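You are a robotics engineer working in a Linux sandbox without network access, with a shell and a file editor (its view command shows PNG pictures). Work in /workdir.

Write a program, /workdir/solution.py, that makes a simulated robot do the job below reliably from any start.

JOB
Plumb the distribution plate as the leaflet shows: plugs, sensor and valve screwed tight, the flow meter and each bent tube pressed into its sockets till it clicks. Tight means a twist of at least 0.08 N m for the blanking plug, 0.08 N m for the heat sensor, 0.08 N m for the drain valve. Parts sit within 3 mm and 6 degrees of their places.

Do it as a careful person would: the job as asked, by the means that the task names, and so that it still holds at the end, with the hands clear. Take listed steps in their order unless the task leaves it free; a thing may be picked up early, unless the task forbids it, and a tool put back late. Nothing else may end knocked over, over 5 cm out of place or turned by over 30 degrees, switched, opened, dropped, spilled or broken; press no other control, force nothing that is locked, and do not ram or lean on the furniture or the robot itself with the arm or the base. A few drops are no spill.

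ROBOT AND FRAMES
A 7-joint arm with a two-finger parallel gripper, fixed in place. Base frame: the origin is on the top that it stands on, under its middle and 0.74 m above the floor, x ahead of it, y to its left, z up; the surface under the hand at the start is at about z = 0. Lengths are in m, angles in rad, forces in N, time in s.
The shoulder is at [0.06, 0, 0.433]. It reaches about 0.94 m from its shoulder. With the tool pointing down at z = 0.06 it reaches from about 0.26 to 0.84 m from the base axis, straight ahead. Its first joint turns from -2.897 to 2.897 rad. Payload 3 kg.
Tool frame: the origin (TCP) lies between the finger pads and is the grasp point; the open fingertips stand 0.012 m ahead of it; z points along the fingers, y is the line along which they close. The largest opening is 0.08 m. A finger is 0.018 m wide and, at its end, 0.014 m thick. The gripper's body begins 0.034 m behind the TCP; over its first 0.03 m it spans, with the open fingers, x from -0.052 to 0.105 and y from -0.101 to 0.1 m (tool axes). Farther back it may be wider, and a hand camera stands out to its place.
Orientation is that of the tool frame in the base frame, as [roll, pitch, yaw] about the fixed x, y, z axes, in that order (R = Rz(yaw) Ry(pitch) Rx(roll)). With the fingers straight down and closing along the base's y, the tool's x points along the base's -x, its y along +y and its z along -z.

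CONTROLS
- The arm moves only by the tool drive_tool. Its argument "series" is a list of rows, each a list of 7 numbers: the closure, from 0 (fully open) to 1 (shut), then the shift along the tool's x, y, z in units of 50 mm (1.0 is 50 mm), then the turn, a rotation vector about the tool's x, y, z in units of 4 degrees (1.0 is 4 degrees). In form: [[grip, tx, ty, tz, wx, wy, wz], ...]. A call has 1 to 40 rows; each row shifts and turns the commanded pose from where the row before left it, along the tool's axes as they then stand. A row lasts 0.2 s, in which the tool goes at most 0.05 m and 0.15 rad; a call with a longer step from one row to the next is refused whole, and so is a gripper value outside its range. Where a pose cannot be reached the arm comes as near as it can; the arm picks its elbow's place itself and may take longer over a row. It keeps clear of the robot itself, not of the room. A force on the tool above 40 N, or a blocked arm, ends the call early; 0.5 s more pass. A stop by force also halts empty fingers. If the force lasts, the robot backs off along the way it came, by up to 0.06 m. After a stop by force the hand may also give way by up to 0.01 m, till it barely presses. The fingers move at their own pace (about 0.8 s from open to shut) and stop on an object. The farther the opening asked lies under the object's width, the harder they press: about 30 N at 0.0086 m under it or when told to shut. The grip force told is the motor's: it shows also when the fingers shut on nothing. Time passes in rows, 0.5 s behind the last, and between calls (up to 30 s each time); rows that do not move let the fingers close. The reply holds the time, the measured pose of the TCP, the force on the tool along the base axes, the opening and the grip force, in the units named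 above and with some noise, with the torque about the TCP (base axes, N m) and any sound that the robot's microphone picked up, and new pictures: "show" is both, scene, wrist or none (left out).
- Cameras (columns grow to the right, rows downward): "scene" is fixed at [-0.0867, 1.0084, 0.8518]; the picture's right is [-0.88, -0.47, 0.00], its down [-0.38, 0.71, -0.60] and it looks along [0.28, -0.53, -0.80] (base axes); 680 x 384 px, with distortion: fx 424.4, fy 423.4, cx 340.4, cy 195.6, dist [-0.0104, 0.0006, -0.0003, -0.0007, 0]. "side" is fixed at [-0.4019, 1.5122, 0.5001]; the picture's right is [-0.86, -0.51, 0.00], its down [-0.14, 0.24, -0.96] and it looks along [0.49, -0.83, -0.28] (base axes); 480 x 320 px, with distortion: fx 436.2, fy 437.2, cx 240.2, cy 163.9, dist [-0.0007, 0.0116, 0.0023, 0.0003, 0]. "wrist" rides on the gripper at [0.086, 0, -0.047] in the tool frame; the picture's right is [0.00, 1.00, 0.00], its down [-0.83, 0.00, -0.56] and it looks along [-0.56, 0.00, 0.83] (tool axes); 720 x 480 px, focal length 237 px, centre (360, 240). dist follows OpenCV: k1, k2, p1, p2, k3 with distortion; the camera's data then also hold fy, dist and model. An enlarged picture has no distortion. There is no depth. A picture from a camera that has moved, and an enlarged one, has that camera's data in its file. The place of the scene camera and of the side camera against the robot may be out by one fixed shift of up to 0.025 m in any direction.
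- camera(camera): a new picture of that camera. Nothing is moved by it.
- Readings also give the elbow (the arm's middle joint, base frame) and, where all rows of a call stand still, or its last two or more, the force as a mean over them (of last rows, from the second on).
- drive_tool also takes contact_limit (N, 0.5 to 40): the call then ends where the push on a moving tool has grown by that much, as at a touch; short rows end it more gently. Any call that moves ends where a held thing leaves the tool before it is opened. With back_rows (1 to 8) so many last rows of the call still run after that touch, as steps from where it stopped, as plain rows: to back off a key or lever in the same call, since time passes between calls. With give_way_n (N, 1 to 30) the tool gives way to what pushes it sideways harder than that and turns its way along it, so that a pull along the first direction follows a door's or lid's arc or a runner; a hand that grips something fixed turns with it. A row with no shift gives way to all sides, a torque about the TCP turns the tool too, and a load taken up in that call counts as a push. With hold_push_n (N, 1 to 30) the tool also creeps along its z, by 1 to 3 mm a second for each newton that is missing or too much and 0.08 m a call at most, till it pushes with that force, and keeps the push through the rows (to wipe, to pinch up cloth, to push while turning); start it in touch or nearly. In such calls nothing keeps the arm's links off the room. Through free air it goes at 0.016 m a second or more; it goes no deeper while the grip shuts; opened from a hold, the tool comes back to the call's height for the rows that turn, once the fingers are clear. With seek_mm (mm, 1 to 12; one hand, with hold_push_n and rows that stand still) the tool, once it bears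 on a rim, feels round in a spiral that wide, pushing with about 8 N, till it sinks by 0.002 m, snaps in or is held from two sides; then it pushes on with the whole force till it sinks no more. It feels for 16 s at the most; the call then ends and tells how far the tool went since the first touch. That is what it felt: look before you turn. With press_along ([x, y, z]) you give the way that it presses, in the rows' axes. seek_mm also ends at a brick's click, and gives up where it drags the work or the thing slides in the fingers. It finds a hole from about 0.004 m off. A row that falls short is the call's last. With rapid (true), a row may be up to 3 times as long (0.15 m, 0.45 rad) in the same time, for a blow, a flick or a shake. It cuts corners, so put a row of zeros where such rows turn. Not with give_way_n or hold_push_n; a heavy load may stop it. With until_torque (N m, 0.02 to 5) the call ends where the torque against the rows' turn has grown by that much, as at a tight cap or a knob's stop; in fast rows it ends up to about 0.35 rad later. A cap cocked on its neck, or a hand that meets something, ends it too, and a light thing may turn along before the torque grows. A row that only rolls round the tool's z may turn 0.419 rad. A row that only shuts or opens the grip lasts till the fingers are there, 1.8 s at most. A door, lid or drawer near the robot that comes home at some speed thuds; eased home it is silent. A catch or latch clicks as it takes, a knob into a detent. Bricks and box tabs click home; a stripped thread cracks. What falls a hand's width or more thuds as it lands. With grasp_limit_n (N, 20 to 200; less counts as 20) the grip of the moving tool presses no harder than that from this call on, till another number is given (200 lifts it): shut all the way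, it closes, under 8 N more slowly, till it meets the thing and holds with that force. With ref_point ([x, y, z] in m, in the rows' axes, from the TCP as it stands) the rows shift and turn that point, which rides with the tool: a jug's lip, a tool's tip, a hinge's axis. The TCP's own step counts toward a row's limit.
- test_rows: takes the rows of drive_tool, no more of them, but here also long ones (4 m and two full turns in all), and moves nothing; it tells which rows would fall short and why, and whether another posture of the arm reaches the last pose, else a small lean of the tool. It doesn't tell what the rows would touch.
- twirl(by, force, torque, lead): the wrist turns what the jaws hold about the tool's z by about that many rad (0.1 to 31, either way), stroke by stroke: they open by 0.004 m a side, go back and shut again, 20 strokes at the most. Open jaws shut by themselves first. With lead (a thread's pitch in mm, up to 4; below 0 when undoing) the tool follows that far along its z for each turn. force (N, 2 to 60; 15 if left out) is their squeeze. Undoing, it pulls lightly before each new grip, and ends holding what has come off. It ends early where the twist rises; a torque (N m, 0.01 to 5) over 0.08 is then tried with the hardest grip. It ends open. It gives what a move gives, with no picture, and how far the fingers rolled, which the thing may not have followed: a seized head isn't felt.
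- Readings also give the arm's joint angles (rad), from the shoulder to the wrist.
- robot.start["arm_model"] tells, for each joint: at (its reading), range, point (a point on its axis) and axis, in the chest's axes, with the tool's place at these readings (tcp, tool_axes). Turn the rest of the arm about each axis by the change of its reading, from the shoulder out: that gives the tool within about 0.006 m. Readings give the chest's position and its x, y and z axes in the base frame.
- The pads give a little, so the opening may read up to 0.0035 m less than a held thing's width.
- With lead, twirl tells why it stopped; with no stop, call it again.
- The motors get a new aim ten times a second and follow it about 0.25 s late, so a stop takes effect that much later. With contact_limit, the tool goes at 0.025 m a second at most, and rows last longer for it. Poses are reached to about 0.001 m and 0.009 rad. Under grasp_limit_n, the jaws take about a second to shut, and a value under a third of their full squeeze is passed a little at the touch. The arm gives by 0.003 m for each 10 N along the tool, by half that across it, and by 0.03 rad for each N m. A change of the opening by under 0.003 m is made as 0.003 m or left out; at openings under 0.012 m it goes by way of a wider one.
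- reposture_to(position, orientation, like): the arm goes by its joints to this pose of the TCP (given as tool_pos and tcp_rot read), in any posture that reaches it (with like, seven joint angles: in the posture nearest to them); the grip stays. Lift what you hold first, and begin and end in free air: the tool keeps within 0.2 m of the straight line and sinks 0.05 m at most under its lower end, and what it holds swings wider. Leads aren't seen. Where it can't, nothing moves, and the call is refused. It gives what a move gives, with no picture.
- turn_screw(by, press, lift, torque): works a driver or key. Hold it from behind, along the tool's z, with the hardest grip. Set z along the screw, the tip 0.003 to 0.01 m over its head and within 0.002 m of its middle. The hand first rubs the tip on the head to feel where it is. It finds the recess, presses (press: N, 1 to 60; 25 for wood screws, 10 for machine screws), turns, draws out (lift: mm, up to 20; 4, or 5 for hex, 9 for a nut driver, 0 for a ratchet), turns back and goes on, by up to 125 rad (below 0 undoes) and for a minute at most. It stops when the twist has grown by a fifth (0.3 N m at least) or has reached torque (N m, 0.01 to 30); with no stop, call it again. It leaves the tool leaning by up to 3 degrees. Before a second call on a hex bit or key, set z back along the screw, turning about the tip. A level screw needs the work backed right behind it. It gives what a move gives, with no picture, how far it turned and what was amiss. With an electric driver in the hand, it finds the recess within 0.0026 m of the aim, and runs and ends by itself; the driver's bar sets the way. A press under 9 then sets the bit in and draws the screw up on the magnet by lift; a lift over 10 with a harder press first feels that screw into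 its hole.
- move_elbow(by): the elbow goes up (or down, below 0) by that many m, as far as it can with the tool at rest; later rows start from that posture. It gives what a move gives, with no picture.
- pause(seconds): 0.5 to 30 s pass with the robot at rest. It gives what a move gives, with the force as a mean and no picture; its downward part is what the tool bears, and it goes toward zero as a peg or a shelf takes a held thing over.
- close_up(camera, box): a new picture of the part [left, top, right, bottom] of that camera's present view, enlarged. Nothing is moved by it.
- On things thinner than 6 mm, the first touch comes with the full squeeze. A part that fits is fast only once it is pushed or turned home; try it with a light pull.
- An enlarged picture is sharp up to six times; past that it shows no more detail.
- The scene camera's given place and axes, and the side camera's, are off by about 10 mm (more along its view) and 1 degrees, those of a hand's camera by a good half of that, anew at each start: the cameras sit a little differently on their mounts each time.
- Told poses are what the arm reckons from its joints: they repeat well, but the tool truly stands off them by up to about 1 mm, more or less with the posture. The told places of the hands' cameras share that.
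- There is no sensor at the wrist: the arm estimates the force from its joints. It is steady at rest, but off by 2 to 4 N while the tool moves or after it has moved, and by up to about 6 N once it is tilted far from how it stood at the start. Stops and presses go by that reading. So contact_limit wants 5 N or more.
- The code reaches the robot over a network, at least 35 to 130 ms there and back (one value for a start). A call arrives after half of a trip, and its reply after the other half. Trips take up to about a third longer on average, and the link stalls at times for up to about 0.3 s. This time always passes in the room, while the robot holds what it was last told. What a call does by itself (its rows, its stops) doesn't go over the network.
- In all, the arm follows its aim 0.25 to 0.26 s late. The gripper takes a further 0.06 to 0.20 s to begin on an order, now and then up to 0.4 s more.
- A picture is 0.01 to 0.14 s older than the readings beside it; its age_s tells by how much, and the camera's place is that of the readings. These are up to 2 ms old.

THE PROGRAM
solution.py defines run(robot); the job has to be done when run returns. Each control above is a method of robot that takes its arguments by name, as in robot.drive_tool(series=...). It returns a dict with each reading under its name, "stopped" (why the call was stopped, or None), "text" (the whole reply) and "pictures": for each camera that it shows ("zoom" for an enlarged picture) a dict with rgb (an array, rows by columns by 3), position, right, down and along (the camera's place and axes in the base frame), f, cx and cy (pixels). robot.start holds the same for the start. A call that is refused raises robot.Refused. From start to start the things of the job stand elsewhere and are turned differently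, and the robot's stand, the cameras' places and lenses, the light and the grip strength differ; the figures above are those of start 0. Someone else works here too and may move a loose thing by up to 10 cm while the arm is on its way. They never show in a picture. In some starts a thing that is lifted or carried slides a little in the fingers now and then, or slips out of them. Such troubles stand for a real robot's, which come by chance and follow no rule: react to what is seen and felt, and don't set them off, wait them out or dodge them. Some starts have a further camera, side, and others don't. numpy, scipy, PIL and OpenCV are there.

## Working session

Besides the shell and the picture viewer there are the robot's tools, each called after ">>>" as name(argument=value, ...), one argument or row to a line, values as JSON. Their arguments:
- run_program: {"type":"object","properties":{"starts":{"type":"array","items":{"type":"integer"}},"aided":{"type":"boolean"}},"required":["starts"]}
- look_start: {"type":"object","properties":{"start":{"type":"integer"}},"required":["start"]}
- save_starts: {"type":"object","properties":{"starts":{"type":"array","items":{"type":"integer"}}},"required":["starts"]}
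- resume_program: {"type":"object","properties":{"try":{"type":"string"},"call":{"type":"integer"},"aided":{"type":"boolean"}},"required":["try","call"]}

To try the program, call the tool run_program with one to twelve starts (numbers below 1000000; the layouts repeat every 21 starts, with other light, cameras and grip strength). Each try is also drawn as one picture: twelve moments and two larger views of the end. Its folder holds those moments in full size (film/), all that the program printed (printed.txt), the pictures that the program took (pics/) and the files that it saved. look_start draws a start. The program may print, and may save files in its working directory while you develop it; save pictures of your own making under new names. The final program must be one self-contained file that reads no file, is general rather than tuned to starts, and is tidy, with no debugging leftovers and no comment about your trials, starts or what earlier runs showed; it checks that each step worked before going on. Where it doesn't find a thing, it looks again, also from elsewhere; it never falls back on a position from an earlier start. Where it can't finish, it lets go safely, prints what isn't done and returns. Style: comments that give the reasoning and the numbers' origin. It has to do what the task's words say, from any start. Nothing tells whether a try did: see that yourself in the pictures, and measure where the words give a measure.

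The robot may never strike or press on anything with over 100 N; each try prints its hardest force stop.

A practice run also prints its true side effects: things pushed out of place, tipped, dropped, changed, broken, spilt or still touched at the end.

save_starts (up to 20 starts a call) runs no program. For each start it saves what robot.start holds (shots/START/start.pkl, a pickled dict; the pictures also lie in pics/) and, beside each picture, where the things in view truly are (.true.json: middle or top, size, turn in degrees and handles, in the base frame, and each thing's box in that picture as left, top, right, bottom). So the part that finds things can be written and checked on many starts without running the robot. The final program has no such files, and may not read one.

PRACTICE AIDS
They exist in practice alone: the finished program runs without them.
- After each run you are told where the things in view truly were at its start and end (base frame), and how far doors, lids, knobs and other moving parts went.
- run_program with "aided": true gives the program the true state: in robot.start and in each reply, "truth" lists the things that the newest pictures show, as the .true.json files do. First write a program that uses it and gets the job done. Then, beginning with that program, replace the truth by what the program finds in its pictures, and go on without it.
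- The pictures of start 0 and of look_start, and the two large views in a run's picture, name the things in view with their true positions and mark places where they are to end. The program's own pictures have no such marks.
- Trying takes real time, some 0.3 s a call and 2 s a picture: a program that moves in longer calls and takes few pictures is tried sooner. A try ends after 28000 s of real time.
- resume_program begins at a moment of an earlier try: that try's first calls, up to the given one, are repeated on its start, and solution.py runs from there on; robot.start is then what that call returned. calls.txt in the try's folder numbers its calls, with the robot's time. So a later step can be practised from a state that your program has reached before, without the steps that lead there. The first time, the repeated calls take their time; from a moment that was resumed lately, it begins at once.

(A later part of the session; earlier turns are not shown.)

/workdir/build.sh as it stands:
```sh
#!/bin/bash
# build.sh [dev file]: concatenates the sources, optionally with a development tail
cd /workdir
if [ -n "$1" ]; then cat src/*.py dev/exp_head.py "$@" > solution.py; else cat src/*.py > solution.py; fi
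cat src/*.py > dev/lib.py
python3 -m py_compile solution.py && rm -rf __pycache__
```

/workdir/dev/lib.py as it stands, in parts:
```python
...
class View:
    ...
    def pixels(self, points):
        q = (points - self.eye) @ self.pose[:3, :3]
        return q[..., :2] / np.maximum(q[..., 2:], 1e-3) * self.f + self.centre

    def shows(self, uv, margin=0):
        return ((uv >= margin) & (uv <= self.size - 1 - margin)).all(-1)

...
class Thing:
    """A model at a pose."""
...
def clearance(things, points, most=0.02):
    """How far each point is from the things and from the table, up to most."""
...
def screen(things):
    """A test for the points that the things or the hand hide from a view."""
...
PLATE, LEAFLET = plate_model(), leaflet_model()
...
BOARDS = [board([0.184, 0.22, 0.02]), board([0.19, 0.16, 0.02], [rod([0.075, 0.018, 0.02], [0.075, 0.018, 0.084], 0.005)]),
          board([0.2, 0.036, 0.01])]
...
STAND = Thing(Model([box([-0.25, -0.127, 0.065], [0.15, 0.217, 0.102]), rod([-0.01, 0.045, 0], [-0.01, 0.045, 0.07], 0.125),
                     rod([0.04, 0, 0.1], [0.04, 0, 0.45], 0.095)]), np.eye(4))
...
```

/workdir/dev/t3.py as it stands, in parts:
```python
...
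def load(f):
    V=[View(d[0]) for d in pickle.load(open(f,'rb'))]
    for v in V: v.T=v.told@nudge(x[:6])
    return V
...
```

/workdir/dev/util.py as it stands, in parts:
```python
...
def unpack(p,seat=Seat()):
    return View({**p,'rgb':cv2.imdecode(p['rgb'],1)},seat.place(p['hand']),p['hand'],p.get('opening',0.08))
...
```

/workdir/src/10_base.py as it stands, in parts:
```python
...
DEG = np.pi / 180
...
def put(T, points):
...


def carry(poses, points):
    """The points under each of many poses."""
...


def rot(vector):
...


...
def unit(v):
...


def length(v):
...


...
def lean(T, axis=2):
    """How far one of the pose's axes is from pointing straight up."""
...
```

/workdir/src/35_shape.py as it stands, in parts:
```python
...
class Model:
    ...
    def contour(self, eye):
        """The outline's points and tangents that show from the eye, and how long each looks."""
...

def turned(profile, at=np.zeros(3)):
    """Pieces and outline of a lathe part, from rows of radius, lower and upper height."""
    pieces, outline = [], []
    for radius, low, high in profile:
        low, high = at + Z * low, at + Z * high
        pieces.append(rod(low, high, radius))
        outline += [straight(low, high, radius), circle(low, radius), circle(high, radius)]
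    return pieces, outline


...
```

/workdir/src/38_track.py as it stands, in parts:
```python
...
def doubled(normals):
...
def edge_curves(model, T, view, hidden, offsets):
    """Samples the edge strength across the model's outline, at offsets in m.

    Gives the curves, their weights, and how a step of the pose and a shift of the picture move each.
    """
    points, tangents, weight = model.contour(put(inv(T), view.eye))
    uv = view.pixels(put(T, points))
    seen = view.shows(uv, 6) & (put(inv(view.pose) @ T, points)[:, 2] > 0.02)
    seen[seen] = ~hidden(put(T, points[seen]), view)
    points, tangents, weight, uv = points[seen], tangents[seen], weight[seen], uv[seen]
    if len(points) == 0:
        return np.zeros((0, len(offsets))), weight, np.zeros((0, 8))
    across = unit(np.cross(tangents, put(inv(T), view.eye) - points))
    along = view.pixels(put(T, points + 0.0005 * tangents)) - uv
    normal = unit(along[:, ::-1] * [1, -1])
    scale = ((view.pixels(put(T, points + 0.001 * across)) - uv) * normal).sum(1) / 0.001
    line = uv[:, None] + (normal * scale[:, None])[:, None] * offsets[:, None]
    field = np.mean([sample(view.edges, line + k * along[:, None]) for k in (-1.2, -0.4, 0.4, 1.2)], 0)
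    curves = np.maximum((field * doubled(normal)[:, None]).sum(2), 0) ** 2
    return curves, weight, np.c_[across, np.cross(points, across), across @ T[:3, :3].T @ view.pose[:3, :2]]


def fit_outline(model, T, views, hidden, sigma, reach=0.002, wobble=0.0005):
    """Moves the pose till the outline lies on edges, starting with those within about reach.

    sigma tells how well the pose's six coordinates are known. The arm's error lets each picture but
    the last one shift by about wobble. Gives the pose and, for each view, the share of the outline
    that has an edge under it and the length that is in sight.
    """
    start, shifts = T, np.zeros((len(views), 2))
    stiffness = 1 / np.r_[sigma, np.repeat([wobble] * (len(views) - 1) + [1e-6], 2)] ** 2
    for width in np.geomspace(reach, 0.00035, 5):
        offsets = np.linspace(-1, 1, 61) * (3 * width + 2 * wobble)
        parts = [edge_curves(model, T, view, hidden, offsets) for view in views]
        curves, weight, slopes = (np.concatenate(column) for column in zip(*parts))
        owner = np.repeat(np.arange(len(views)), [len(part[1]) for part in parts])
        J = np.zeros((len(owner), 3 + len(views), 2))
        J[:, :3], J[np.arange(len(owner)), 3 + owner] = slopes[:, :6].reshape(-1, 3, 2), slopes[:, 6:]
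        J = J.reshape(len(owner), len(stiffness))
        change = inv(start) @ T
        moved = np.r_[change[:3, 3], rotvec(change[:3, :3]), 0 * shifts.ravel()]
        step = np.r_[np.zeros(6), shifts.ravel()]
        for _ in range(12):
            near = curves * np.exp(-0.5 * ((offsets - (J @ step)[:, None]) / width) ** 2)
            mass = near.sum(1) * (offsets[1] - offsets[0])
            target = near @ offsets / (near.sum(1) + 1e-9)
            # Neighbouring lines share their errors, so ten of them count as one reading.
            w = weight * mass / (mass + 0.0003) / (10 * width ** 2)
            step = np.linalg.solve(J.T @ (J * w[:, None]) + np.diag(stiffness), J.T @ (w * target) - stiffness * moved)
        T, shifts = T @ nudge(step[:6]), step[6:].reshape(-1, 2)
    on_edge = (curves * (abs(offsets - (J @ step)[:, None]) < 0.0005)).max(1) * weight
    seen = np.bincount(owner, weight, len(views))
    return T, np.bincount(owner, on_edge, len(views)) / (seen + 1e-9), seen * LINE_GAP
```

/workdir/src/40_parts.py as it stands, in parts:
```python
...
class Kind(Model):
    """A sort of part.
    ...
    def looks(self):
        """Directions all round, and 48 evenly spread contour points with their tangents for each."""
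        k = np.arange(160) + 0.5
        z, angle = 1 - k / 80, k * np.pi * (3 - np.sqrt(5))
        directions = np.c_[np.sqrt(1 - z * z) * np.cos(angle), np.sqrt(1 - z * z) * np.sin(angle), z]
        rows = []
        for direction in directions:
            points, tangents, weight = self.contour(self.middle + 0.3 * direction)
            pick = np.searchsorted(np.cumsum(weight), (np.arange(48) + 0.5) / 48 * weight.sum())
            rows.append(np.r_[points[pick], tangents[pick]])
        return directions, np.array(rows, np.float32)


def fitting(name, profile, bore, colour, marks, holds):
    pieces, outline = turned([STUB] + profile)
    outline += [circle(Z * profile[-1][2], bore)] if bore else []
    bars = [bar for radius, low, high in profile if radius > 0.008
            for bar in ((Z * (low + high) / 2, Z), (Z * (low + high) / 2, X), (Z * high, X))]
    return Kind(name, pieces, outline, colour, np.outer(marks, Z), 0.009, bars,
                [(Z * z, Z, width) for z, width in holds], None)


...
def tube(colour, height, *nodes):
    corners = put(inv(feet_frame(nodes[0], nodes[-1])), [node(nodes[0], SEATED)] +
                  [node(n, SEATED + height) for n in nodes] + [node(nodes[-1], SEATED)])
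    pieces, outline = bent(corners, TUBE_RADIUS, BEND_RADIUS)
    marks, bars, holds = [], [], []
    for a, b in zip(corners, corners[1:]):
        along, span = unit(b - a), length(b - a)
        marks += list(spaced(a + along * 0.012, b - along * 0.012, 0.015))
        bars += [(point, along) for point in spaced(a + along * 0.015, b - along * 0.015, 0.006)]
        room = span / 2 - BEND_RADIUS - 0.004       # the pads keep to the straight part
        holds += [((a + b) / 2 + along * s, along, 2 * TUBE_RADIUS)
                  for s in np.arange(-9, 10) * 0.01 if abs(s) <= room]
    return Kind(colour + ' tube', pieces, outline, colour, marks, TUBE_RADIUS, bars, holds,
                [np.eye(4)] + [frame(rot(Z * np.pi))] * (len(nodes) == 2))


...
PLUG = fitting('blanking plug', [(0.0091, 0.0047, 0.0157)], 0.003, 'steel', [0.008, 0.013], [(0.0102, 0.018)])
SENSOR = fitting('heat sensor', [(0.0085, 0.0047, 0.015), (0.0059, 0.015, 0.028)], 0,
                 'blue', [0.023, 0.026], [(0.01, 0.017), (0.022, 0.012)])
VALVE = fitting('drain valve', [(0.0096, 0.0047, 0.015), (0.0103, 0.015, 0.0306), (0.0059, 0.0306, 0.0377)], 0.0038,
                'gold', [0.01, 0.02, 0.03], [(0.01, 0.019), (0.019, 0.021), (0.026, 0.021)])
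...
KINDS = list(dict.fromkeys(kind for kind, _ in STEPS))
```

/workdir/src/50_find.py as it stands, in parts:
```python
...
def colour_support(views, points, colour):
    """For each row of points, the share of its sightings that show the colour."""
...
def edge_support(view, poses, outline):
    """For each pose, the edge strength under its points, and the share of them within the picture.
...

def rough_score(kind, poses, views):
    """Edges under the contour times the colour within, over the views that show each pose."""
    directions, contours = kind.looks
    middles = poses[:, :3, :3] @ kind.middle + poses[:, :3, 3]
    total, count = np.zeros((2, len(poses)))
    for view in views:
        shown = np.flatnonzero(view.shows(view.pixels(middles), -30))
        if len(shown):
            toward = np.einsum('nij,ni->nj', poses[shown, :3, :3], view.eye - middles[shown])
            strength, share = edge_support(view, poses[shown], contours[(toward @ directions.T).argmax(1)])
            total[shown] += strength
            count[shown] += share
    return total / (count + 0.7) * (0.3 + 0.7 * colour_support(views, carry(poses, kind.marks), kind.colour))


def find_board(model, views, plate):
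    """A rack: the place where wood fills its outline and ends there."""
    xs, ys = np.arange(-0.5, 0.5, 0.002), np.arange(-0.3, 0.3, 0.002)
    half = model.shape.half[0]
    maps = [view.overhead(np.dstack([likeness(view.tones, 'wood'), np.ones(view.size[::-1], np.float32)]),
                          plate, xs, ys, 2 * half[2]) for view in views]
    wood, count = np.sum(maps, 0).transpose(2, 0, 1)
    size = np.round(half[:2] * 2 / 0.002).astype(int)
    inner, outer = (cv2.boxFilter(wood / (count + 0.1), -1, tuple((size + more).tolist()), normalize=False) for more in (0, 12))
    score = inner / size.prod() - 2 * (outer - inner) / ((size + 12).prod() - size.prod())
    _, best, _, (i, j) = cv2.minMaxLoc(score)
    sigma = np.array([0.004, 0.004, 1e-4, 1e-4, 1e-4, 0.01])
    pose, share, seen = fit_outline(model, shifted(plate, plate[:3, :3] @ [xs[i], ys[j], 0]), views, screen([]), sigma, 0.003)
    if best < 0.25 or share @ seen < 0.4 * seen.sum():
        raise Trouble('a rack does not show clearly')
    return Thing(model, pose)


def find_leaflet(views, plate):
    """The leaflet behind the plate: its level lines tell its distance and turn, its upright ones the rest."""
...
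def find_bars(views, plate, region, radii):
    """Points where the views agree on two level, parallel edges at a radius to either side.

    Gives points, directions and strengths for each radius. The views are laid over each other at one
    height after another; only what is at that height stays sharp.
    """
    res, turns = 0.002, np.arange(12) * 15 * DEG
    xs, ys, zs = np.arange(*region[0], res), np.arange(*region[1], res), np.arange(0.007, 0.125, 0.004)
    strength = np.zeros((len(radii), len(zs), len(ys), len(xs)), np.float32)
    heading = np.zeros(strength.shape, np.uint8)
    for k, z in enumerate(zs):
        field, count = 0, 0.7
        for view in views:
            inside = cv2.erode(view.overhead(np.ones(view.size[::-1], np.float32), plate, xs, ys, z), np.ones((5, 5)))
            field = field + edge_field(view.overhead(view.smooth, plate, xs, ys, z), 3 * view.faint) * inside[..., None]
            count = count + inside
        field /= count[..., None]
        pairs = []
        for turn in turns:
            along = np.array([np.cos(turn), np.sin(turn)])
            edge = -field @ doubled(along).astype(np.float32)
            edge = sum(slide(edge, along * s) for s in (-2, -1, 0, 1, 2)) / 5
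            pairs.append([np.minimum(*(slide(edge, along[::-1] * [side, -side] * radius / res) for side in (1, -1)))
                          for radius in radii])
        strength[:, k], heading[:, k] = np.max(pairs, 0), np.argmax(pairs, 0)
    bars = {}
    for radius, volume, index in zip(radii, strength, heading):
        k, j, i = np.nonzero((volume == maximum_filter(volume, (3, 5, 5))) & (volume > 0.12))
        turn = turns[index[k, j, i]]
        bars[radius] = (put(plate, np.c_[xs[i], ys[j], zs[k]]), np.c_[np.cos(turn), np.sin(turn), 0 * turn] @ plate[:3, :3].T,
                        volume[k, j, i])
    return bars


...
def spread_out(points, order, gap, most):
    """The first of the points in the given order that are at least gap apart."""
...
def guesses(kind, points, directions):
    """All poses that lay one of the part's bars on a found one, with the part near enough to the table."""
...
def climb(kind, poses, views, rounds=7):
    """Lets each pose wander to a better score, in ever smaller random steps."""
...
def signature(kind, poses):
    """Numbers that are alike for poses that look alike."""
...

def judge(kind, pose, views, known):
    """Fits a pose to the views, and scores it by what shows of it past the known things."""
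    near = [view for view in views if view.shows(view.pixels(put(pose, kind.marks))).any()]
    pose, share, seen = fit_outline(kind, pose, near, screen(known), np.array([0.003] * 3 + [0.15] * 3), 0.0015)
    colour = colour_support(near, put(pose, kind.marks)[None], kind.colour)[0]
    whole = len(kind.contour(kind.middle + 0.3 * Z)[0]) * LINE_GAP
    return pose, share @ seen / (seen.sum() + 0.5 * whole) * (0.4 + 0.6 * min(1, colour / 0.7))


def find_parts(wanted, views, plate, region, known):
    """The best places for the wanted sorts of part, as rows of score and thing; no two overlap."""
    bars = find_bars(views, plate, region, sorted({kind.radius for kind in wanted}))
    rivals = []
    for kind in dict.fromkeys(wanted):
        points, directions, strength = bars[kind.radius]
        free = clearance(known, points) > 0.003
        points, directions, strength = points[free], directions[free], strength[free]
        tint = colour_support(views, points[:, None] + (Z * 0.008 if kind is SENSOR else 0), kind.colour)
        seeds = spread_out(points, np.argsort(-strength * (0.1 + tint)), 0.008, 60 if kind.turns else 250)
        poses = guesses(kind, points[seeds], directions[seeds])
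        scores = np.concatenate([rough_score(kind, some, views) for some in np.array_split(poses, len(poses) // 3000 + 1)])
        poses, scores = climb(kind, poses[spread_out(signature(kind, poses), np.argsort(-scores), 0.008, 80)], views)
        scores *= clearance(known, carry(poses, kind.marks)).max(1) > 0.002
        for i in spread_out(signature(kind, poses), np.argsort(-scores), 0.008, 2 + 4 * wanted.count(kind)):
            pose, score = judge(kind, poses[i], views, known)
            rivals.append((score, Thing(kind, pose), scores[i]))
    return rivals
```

View /workdir/pics/a.png

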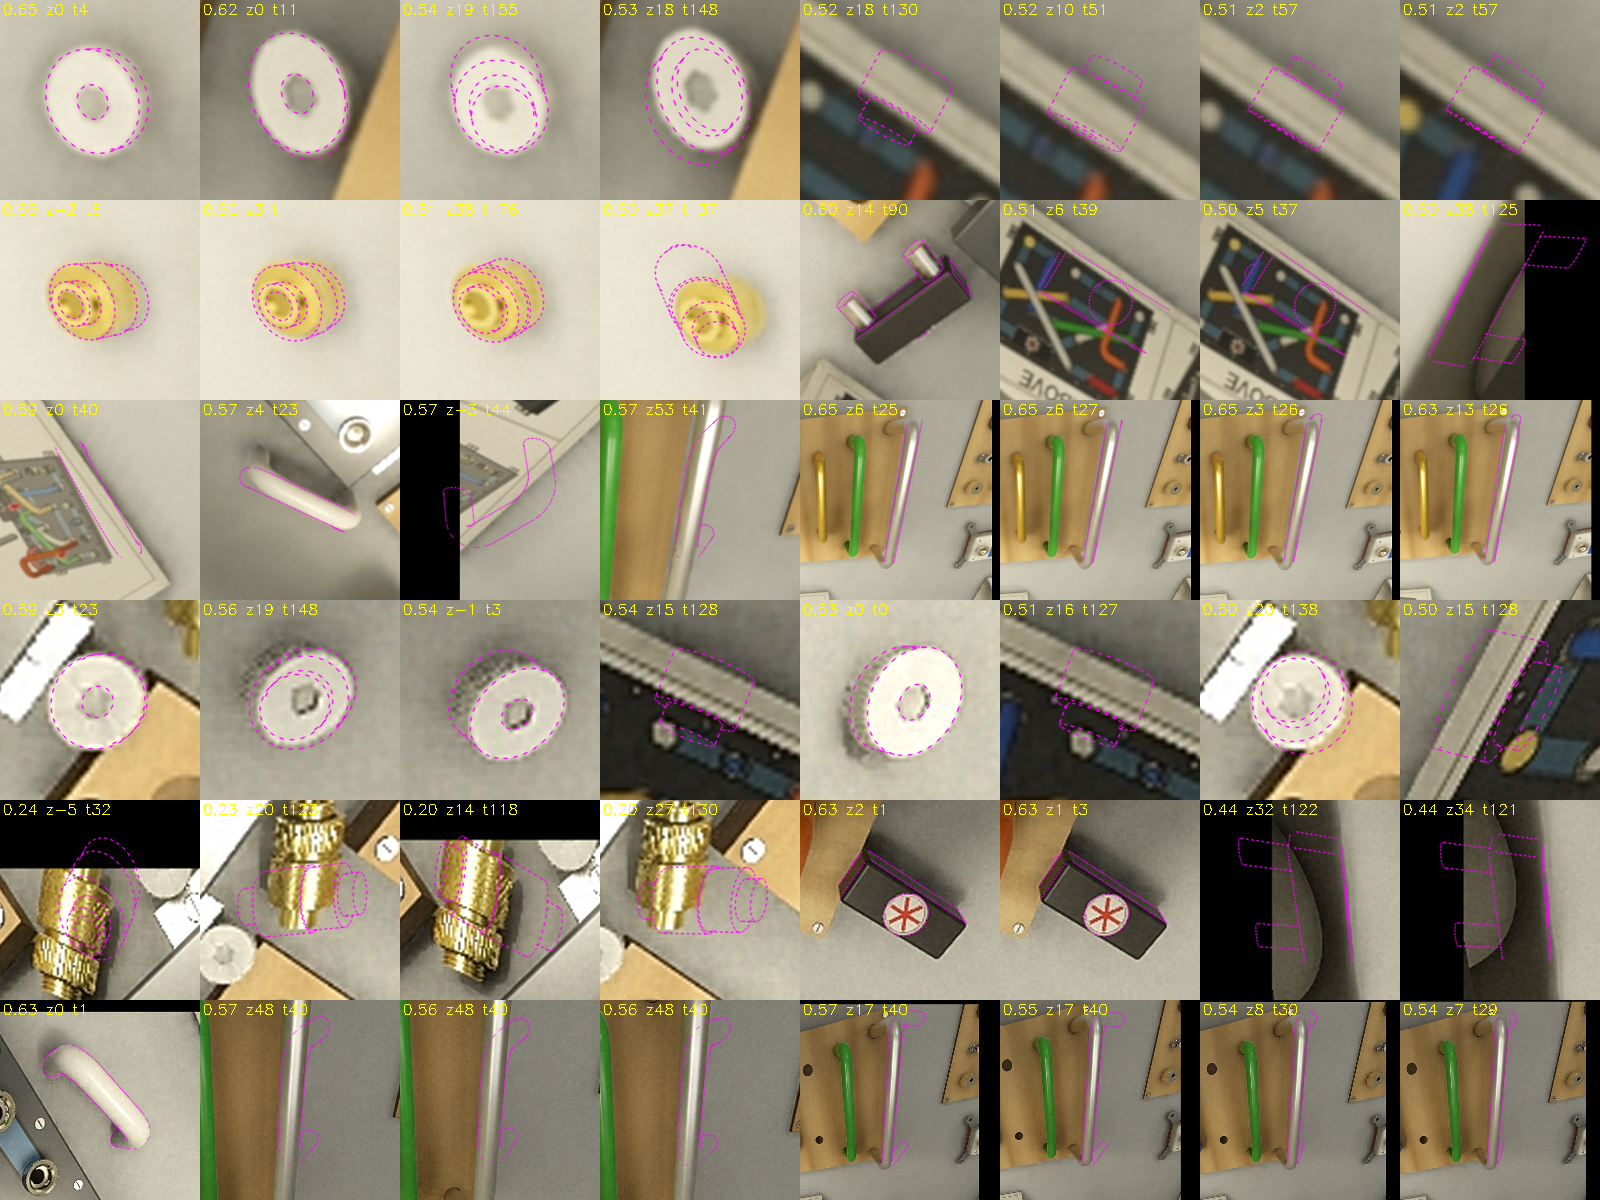

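```bash
cd /workdir && python3 - <<'E'
s=open('src/40_parts.py').read()
a=s.index('        """Directions all round');b=s.index('def fitting')
s=s[:a]+'''        """Directions all round; for each, 48 contour points with their tangents, and the contour's worth."""
        k = np.arange(160) + 0.5
        z, angle = 1 - k / 80, k * np.pi * (3 - np.sqrt(5))
        directions = np.c_[np.sqrt(1 - z * z) * np.cos(angle), np.sqrt(1 - z * z) * np.sin(angle), z]
        rows, worth = [], []
        for direction in directions:
            points, tangents, weight = self.contour(self.middle + 0.3 * direction)
            weight = balanced(weight, unit(np.cross(tangents, direction)))
            pick = np.searchsorted(np.cumsum(weight), (np.arange(48) + 0.5) / 48 * weight.sum())
            rows.append(np.r_[points[pick], tangents[pick]])
            worth.append(weight.sum())
        return directions, np.array(rows, np.float32), np.array(worth)


'''+s[b:]
s=s.replace('''    return Kind(colour + ' tube', pieces''','''    if colour == 'silver':          # its legs mirror whatever they stand on
        marks = [mark for mark in marks if mark[2] > height - 0.001]
    return Kind(colour + ' tube', pieces''')
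open('src/40_parts.py','w').write(s)

s=open('src/35_shape.py').read()
s=s.replace('''def turned(profile''','''def balanced(weight, normals):
    """Weights that let many parallel lines count for less, since any long edge matches them all."""
    return weight / np.sqrt(np.exp(((normals @ normals.T) ** 2 - 1) / 0.15) @ weight + 3)


def turned(profile''')
open('src/35_shape.py','w').write(s)

s=open('src/38_track.py').read()
s=s.replace("    curves = np.maximum((field * doubled(normal)[:, None]).sum(2), 0) ** 2\n    return curves, weight,","    return (field * doubled(normal)[:, None]).sum(2), weight,\\\n       ")
s=s.replace("near = curves * np.exp(","near = np.maximum(curves, 0) ** 2 * np.exp(")
a=s.index("    on_edge = ")
s=s[:a]+'''    near = np.exp(-0.5 * ((offsets - (J @ step)[:, None]) / 0.0003) ** 2) + 1e-9
    strength = (curves * near).sum(1) / near.sum(1)
    weight = np.concatenate([balanced(part[1], part[2][:, :3]) for part in parts])
    return T, np.bincount(owner, strength * weight, len(views)), np.bincount(owner, weight, len(views))
'''
s=s.replace('''Gives the pose and, for each view, the share of the outline
    that has an edge under it and the length that is in sight.''','''Gives the pose and, for each view, the edge strength summed
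    along the outline and the most that this sum could be.''')
open('src/38_track.py','w').write(s)

s=open('src/50_find.py').read()
s=s.replace("share @ seen","found.sum()").replace("pose, share, seen =","pose, found, seen =")
s=s.replace("found.sum() < 0.4 * seen","found.sum() < 0.3 * seen").replace("found.sum() < 0.35 * seen","found.sum() < 0.25 * seen")
a=s.index('def rough_score');b=s.index('def find_board')
s=s[:a]+'''CHANCE = 0.15       # the edge strength that a contour finds in clutter once it is fitted


def rough_score(kind, poses, views):
    """Edges under the contour times the colour within, over the views that show each pose."""
    directions, contours, worth = kind.looks
    middles = poses[:, :3, :3] @ kind.middle + poses[:, :3, 3]
    total, count = np.zeros((2, len(poses)))
    for view in views:
        shown = np.flatnonzero(view.shows(view.pixels(middles), -30))
        if len(shown):
            toward = np.einsum('nij,ni->nj', poses[shown, :3, :3], view.eye - middles[shown])
            look = (toward @ directions.T).argmax(1)
            strength, share = edge_support(view, poses[shown], contours[look])
            total[shown] += (strength - CHANCE * share) * np.sqrt(worth[look] / worth.mean())
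            count[shown] += share
    return (CHANCE + total / (count + 0.7)) * (0.2 + 0.8 * colour_support(views, carry(poses, kind.marks), kind.colour))


def restful(kind, poses, known):
    """From 1 for poses in which a part can rest, down to 0.5 for those that float, topple or pierce something."""
    skin = carry(poses, kind.skin)
    gap = clearance(known, skin)
    in_hole = (poses[:, 2, 2:3] > 0.98) & (kind.skin[:, 2] < 0.021) & (skin[..., 2] > 0.001)
    pierce = np.where(in_hole, 0, -gap).max(1) - 0.002
    # On every side of its weight, some point of it has to touch something.
    sides = np.array([rot(Z * k * np.pi / 6)[0] for k in range(12)])
    out = (skin - skin.mean(1, keepdims=True)) @ sides.T - 3 * np.maximum(gap - 0.002, 0)[..., None]
    topple = -out.max(1).min(1)
    return 0.5 + 0.5 * np.exp(-(np.maximum(pierce, 0) / 0.003) ** 2 - (np.maximum(topple, 0) / 0.005) ** 2)


'''+s[b:]
a=s.index('def judge')
s=s[:a]+'''def judge(kind, pose, views, known):
    """Fits a pose to the views, and scores it by what shows of it past the known things."""
    near = [view for view in views if view.shows(view.pixels(put(pose, kind.marks))).any()]
    pose, found, seen = fit_outline(kind, pose, near, screen(known), np.array([0.002] * 3 + [0.1] * 3), 0.0012)
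    whole = kind.looks[2].mean()
    edges = (found - CHANCE * seen) @ (1 / np.sqrt(seen * whole + 1e-9)) / (np.minimum(3 * seen / whole, 1).sum() + 0.3)
    colour = colour_support(near, put(pose, kind.marks)[None], kind.colour)[0]
    return pose, (CHANCE + edges) * (0.2 + 0.8 * min(1, colour / 0.6)) * restful(kind, pose[None], known)[0]


def seeds(kind, bars, views, known):
    """Points and directions from which to guess a part's pose."""
    points, directions, strength = bars[kind.radius]
    if kind in (VALVE, SENSOR):         # their edges are short and knurled, but their colours are rare
        points = np.concatenate([points + Z * z for z in (-0.008, 0, 0.008)] + [bars[None]])
        directions = unit(np.random.default_rng(0).normal(size=points.shape) * [1, 1, 0])
        strength = np.ones(len(points))
    tint = colour_support(views, points.reshape(-1, 1, 3), kind.colour)
    return points, directions, strength, tint


def find_kind(kind, count, bars, views, known):
    """The best poses for a sort of part that differ from each other, as rows of score and pose."""
    points, directions, strength = bars
    free = clearance(known, points) > 0.003
    points, directions, strength = points[free], directions[free], strength[free]
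    tint = colour_support(views, points[:, None] + (Z * 0.008 if kind is SENSOR else 0), kind.colour)
    seeds = spread_out(points, np.argsort(-strength * (0.1 + tint)), 0.005, 60 if kind.turns else 100 * count)
    poses = guesses(kind, points[seeds], directions[seeds])
    scores = np.concatenate([rough_score(kind, some, views) for some in np.array_split(poses, len(poses) // 3000 + 1)])
    poses = poses[spread_out(signature(kind, poses), np.argsort(-scores), 0.004, 400)]
    scores = rough_score(kind, poses, views) * restful(kind, poses, known)
    poses, scores = climb(kind, poses[spread_out(signature(kind, poses), np.argsort(-scores), 0.006, 60)], views)
    scores *= restful(kind, poses, known)
    found = []
    for i in spread_out(signature(kind, poses), np.argsort(-scores), 0.005, 2 + 4 * count):
        pose, score = judge(kind, poses[i], views, known)
        found.append((score, pose, scores[i]))
    return sorted(found, key=lambda row: -row[0])
'''
a=s.index('def seeds(');b=s.index('def find_kind')
s=s[:a]+s[b:]
s=s.replace('''        strength[:, k], heading[:, k] = np.max(pairs, 0), np.argmax(pairs, 0)
''','''        pairs = np.array(pairs)
        pairs[:, blunt] = np.minimum(pairs[:, blunt], 0.1 + 2 * np.roll(pairs[:, blunt], 6, 0))
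        strength[:, k], heading[:, k] = pairs.max(0), pairs.argmax(0)
''').replace("    res, turns = 0.002, np.arange(12) * 15 * DEG\n","    res, turns = 0.002, np.arange(12) * 15 * DEG\n    blunt = np.array(radii) == PLUG.radius      # a fitting has edges across it too\n").replace("(volume > 0.12)","(volume > 0.06)")
open('src/50_find.py','w').write(s)
E
./build.sh; cd dev; cat > f0.py <<'E'
from util import *
D=pickle.load(open('old.pkl','rb'))
for s in map(int,sys.argv[1:]):
    d=D[s];V=[unpack(p,d['seat']) for p in d['pics']];pl=d['plate']
    P=[find_board(b,V,pl).pose for b in BOARDS]+[find_leaflet(V,pl).pose]
    pickle.dump((P,find_bars(V,pl,((-.42,.54),(-.36,.32)),sorted({k.radius for k in KINDS}))),open(f'cache{s}.pkl','wb'))
E
cat > f1.py <<'E'
from util import *
D=pickle.load(open('old.pkl','rb'));ims=[]
for s in map(int,sys.argv[2:]):
    d=D[s];V=[unpack(p,d['seat']) for p in d['pics']];pl=d['plate'];t0=time.time()
    P,bars=pickle.load(open(f'cache{s}.pkl','rb'))
    known=[Thing(PLATE,pl),STAND]+[Thing(m,p) for m,p in zip(BOARDS+[LEAFLET],P)]
    for k in KINDS:
        if not any(n in k.name for n in sys.argv[1].split(',')): continue
        tr=[t for t in d['truth'] if t['name'].replace('bent ','')==k.name];o=[]
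        R=find_kind(k,len(tr),bars[k.radius],V,known)
        R=[R[i] for i in spread_out(np.array([put(r[1],k.middle) for r in R]),np.arange(len(R)),.012,len(tr)+2)]
        for sc,T,ro in R:
            e=[(length(put(T,k.middle)-t['centre']),abs(lean(T)/DEG-t['tilt'])) for t in tr] or [(1,0)]
            e=min(e);o.append('%.2f/%.2f'%(sc,ro)+('(%d,%d)'%(e[0]*1e3,e[1]) if e[0]<.03 else ''))
        print(s,'%-14s'%k.name,*o)
E
(python3 f0.py 0 5 6 8 & python3 f0.py 10 11 12 15; wait); K=plug,white,silver,valve,meter,sensor; (python3 f1.py $K 0 5 6 8 > o1 & python3 f1.py $K 10 11 12 15 > o2; wait); cat o1 o2 | sort -k2,2 -s
```

```text
0 blanking plug  0.72/0.50(3,13) 0.66/0.49(0,4) 0.64/0.49(1,6) 0.37/0.31 0.33/0.29
5 blanking plug  0.71/0.49(1,0) 0.68/0.48(1,0) 0.60/0.45(2,2) 0.20/0.20
6 blanking plug  0.71/0.55(1,6) 0.67/0.49(2,12) 0.52/0.41(2,73) 0.44/0.31 0.43/0.28
8 blanking plug  0.73/0.51(1,5) 0.66/0.49(2,3)
10 blanking plug  0.67/0.48(0,0) 0.65/0.48(2,25) 0.63/0.45(0,2) 0.40/0.28
11 blanking plug  0.73/0.52(1,4) 0.65/0.49(1,2) 0.64/0.45(0,11) 0.26/0.26
12 blanking plug  0.69/0.52(1,1) 0.69/0.49(0,3) 0.61/0.41(0,4)
15 blanking plug  0.65/0.44(1,18) 0.63/0.42(1,0) 0.53/0.32(1,0) 0.29/0.21
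0 drain valve    0.58/0.43(1,0)
5 drain valve    0.50/0.33(1,0)
6 drain valve    0.55/0.46(1,2)
8 drain valve    0.56/0.42(0,1) 0.20/0.15
10 drain valve    0.57/0.41(0,0)
11 drain valve    0.56/0.36(1,0)
12 drain valve    0.23/0.12(0,1) 0.19/0.14
15 drain valve    0.20/0.09(2,7) 0.13/0.10(12,61) 0.13/0.09
0 flow meter     0.32/0.26(4,24) 0.30/0.35
5 flow meter     0.63/0.43(1,1) 0.39/0.34 0.38/0.40
6 flow meter     0.54/0.44(0,0) 0.35/0.30 0.30/0.30
8 flow meter     0.70/0.54(0,3) 0.19/0.17 0.19/0.17
10 flow meter     0.49/0.42(0,0) 0.32/0.32 0.31/0.31
11 flow meter     0.59/0.34(2,8) 0.22/0.20 0.20/0.25
12 flow meter     0.65/0.36(1,2) 0.26/0.22(15,16)
15 flow meter     0.53/0.45(3,6) 0.34/0.34 0.30/0.34
0 heat sensor    0.59/0.45(1,2) 0.42/0.35 0.29/0.24
5 heat sensor    0.54/0.44(0,1) 0.50/0.34
6 heat sensor    0.58/0.49(1,1) 0.38/0.31 0.36/0.30
8 heat sensor    0.52/0.32(2,4) 0.42/0.30 0.28/0.22
10 heat sensor    0.71/0.47(1,1) 0.43/0.19 0.39/0.28
11 heat sensor    0.62/0.48(0,5) 0.37/0.33 0.22/0.17
12 heat sensor    0.53/0.35(5,148) 0.36/0.25 0.31/0.24
15 heat sensor    0.71/0.54(0,0) 0.44/0.32 0.28/0.26
0 silver tube    0.64/0.45(4,1) 0.43/0.45 0.32/0.39
5 silver tube    0.66/0.45(3,2) 0.46/0.35(15,1) 0.33/0.37
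6 silver tube    0.64/0.46(4,1) 0.54/0.43 0.28/0.44
8 silver tube    0.40/0.39 0.38/0.39 0.34/0.39
10 silver tube    0.60/0.41(4,1) 0.38/0.37 0.38/0.37
11 silver tube    0.63/0.46(2,0) 0.38/0.41 0.35/0.37
12 silver tube    0.55/0.39(2,4) 0.40/0.35 0.34/0.38
15 silver tube    0.59/0.38(3,2) 0.46/0.40 0.31/0.37
0 white tube     0.66/0.39(2,1) 0.46/0.32 0.44/0.39
5 white tube     0.64/0.34(3,1) 0.36/0.21 0.31/0.26
6 white tube     0.60/0.39(1,0) 0.42/0.33 0.40/0.33
8 white tube     0.62/0.34(3,0) 0.41/0.35 0.32/0.29
10 white tube     0.64/0.48(2,1) 0.37/0.31 0.36/0.34
11 white tube     0.62/0.28(2,0) 0.39/0.29 0.38/0.30
12 white tube     0.57/0.33(1,0) 0.36/0.27 0.36/0.26
15 white tube     0.60/0.38(2,1) 0.39/0.26 0.37/0.29(12,11)
```

```bash
cd /workdir; ls; wc -l src/*.py; cat build.sh; cat src/10_base.py src/15_plan.py src/20_arm.py
```

```text
base_dev.py
build.sh
dev
mont.py
pics
runs
shots
solution.py
src
start0
tab.py
   88 src/10_base.py
   20 src/15_plan.py
  138 src/20_arm.py
  237 src/30_view.py
  156 src/35_shape.py
   65 src/38_track.py
  100 src/40_parts.py
   73 src/45_world.py
  231 src/50_find.py
 1108 total
#!/bin/bash
# build.sh [dev file]: concatenates the sources, optionally with a development tail
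cd /workdir
if [ -n "$1" ]; then cat src/*.py dev/exp_head.py "$@" > solution.py; else cat src/*.py > solution.py; fi
cat src/*.py > dev/lib.py
python3 -m py_compile solution.py && rm -rf __pycache__
from functools import cached_property

import cv2
import numpy as np
from scipy.ndimage import maximum_filter
from scipy.optimize import least_squares
from scipy.spatial.transform import Rotation

# ------------------------------------------------------------------------------------------------
# Frames. A pose is a 4 x 4 matrix; lengths are in m, angles in rad.
# ------------------------------------------------------------------------------------------------

X, Y, Z = np.eye(3)
DEG = np.pi / 180


def frame(R=np.eye(3), p=(0, 0, 0)):
    T = np.eye(4)
    T[:3, :3], T[:3, 3] = R, p
    return T


def inv(T):
    return frame(T[:3, :3].T, -T[:3, :3].T @ T[:3, 3])


def put(T, points):
    return np.asarray(points) @ T[:3, :3].T + T[:3, 3]


def carry(poses, points):
    """The points under each of many poses."""
    return np.asarray(points) @ poses[:, :3, :3].transpose(0, 2, 1) + poses[:, None, :3, 3]


def rot(vector):
    return cv2.Rodrigues(np.asarray(vector, float))[0]


def rotvec(R):
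    return Rotation.from_matrix(R).as_rotvec()


def nudge(step):
    """The pose made of a shift and a rotation vector."""
    return frame(rot(step[3:6]), step[:3])


def shifted(T, by):
    return frame(T[:3, :3], T[:3, 3] + by)


def unit(v):
    return v / np.maximum(np.linalg.norm(v, axis=-1, keepdims=True), 1e-12)


def length(v):
    return np.sqrt(np.einsum('...i,...i', v, v))


def wrap(angle):
    return (angle + np.pi) % (2 * np.pi) - np.pi


def swing(a, b):
    """The smallest rotation that takes direction a to direction b."""
    axis = np.cross(a, b)
    return rot(unit(axis) * np.arctan2(length(axis), a @ b))


def lean(T, axis=2):
    """How far one of the pose's axes is from pointing straight up."""
    return np.arccos(np.clip(T[2, axis], -1, 1))


def apart(A, B):
    """Distance and angle between two poses."""
    return length(A[:3, 3] - B[:3, 3]), length(rotvec(A[:3, :3].T @ B[:3, :3]))


def hand_down(heading):
    """Fingers straight down, with the hand's camera looking toward the heading."""
    return rot(Z * heading) @ np.diag([-1.0, 1.0, -1.0])


class Trouble(Exception):
    """A step did not go as planned; the caller looks again and tries anew."""


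# ------------------------------------------------------------------------------------------------
# The plate. Its frame lies on the table under its middle: x runs along the columns and y along the
# rows of the leaflet's view from above. Sizes were triangulated from pictures of the hand's camera.
# ------------------------------------------------------------------------------------------------

PITCH = 0.05
PLATE_TOP, PORT_TOP, SOCKET_TOP = 0.026, 0.033, 0.041
SOCKET_RADIUS, PORT_RADIUS = 0.011, 0.0103
CHANNEL_HALF_WIDTH = 0.0085
PORTS = [(0, 0), (2, 0), (3, 0), (5, 0), (5, 3)]
NODES = [(c, r) for c in range(6) for r in range(4) if (c, r) not in [(1, 2), (2, 1), (4, 1)]]
CHANNELS = [((0, 3), (0, 2)), ((1, 3), (2, 3)), ((3, 3), (2, 2)), ((4, 3), (5, 3)), ((5, 3), (5, 2)),
            ((3, 2), (4, 2)), ((0, 1), (0, 0)), ((1, 1), (3, 1)), ((1, 0), (3, 0)), ((4, 0), (5, 0)),
            ((5, 0), (5, 1))]


def node(column_row, z=0.0):
    return np.array([(column_row[0] - 2.5) * PITCH, (column_row[1] - 1.5) * PITCH, z])


# ------------------------------------------------------------------------------------------------
# The arm
# ------------------------------------------------------------------------------------------------

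SHOULDER = np.array([0.06, 0.0])
OPEN = 0.08                         # the gripper's largest opening
SPIN_LOW, SPIN_HIGH = -2.07, 3.64   # heading of the hand against the arm's own, from the last joint's range


def polar(T):
    """A hand pose as radius, bearing and height about the shoulder, tilt vector and spin."""
    x, y = T[:2, 3] - SHOULDER
    bearing = np.arctan2(y, x)
    R = rot(-Z * bearing) @ T[:3, :3]
    tilt = swing(-Z, R[:, 2])
    back = -(tilt.T @ R)[:, 0]
    middle = (SPIN_LOW + SPIN_HIGH) / 2
    spin = middle + wrap(np.arctan2(back[1], back[0]) - middle)
    return np.array([np.hypot(x, y), bearing, T[2, 3], *rotvec(tilt)[:2], spin])


def from_polar(c):
    R = rot(Z * c[1]) @ rot([c[3], c[4], 0]) @ hand_down(c[5])
    return frame(R, [*(SHOULDER + c[0] * np.array([np.cos(c[1]), np.sin(c[1])])), c[2]])


def arc(A, B):
    """Poses from A to B round the shoulder, so that neither the body nor the wrist's stop is crossed."""
    a, b = polar(A), polar(B)
    n = int(max(abs(b[1] - a[1]) / 0.35, abs(b[5] - a[5]) / 0.8, length(b[3:5] - a[3:5]) / 0.5)) + 1
    return [from_polar(a + (b - a) * k / n) for k in range(1, n)] + [B]


class Kinematics:
    """The arm's joints after robot.start['arm_model'], for many poses at once."""

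    def __init__(self, start):
        model, chest = start['arm_model'], np.array(start['chest position'])
        self.at, self.axes = np.array(model['at']), unit(np.array(model['axis']))
        self.points = np.array(model['point']) + chest
        self.low, self.high = np.array(model['range']).T
        self.tool = frame(np.array(model['tool_axes']).T, np.array(model['tcp']) + chest)

    def forward(self, q):
        """Tool poses and Jacobians."""
        R, p = np.tile(np.eye(3), (len(q), 1, 1)), np.zeros((len(q), 3))
        axes, points = [], []
        for i in range(7):
            axes.append(R @ self.axes[i])
            points.append(R @ self.points[i] + p)
            R = R @ Rotation.from_rotvec(np.outer(q[:, i] - self.at[i], self.axes[i])).as_matrix()
            p = points[-1] - R @ self.points[i]
        T = np.tile(np.eye(4), (len(q), 1, 1))
        T[:, :3, :3], T[:, :3, 3] = R @ self.tool[:3, :3], R @ self.tool[:3, 3] + p
        return T, np.stack([np.c_[np.cross(a, T[:, :3, 3] - b), a] for a, b in zip(axes, points)], 2)

    def solve(self, poses):
        """Elbow-up postures for the poses, and how far each stays from the joints' stops (below 0: none)."""
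        poses = np.asarray(poses)
        c = np.array([polar(T) for T in poses])
        q = np.tile([0, 0.3, 0, 2.3, 0, 0.7, 0], (len(poses), 1)).astype(float)
        q[:, 0], q[:, 6] = c[:, 1], -c[:, 5]
        # Joints 3 and 5 are dear, so that the elbow leaves the arm's plane only where it has to.
        ease = np.array([1, 1, 0.15, 1, 0.5, 1, 1])
        for _ in range(25):
            T, J = self.forward(q)
            turn = Rotation.from_matrix(poses[:, :3, :3] @ T[:, :3, :3].transpose(0, 2, 1)).as_rotvec()
            error = np.c_[poses[:, :3, 3] - T[:, :3, 3], turn]
            WJt = (J * ease).transpose(0, 2, 1)
            step = (WJt @ np.linalg.solve(J @ WJt + 1e-4 * np.eye(6), error[..., None]))[..., 0]
            q = np.clip(q + step * np.minimum(1, 0.4 / (abs(step).max(1, keepdims=True) + 1e-9)), self.low, self.high)
        room = np.minimum(q - self.low, self.high - q).min(1)
        return q, np.where(length(error) < 0.002, room, -1)


class Arm:
    """Turns poses into the robot's rows, and remembers the pose that was last commanded."""

    def __init__(self, robot):
        self.robot = robot
        self.joints = Kinematics(robot.start)
        self.opening = OPEN
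        self.note(robot.start, anew=True)

    def note(self, reply, anew=False):
        self.reply = reply
        self.pose = frame(Rotation.from_euler('xyz', reply['tcp_rot']).as_matrix(), reply['tool_pos'])
        self.force = np.array(reply.get('mean force', reply['ft_force']))
        self.width = reply['grip_width']
        if anew or reply['stopped']:
            self.aim = self.pose
        return reply

    def rows(self, poses, step=0.045, turn=0.14, start=None):
        rows, A = [], self.aim if start is None else start
        for B in poses:
            shift, spin = B[:3, 3] - A[:3, 3], rotvec(A[:3, :3].T @ B[:3, :3])
            n = int(max(length(shift) / step, length(spin) / turn)) + 1
            for k in range(n):
                R = A[:3, :3] @ rot(spin * k / n)
                rows.append([1 - self.opening / OPEN, *(R.T @ shift / n / 0.05), *(spin / n / (4 * DEG))])
            A = B
        return np.array(rows).tolist()

    def follow(self, poses, step=0.045, rest=0, **options):
        """Go straight from pose to pose. Tells whether the whole way was gone."""
        rows = self.rows(poses, step) + [[1 - self.opening / OPEN] + [0.0] * 6] * rest
        self.aim = poses[-1]
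        for i in range(0, len(rows), 40):
            if self.note(self.robot.drive_tool(series=rows[i:i + 40], **options))['stopped']:
                return False
        return True

    def reaches(self, poses):
        rows = self.rows(poses, 0.12, 0.5)
        try:
            return 'fall short' not in self.robot.test_rows(series=rows)['text']
        except self.robot.Refused:
            return False

    def reposture(self, T):
        """Go to T by the joints, in the elbow-up posture. Rows alone let the elbow wander off."""
        q, room = self.joints.solve([T])
        if room[0] < 0:
            return False
        try:
            self.note(self.robot.reposture_to(position=T[:3, 3].tolist(), like=q[0].tolist(),
                                              orientation=Rotation.from_matrix(T[:3, :3]).as_euler('xyz').tolist()))
        except self.robot.Refused:
            return False
        self.aim = self.pose
        return not self.reply['stopped']

    def grip(self, opening, **options):
        self.opening = float(np.clip(opening, 0, OPEN))
        self.follow([self.aim], **options)
```

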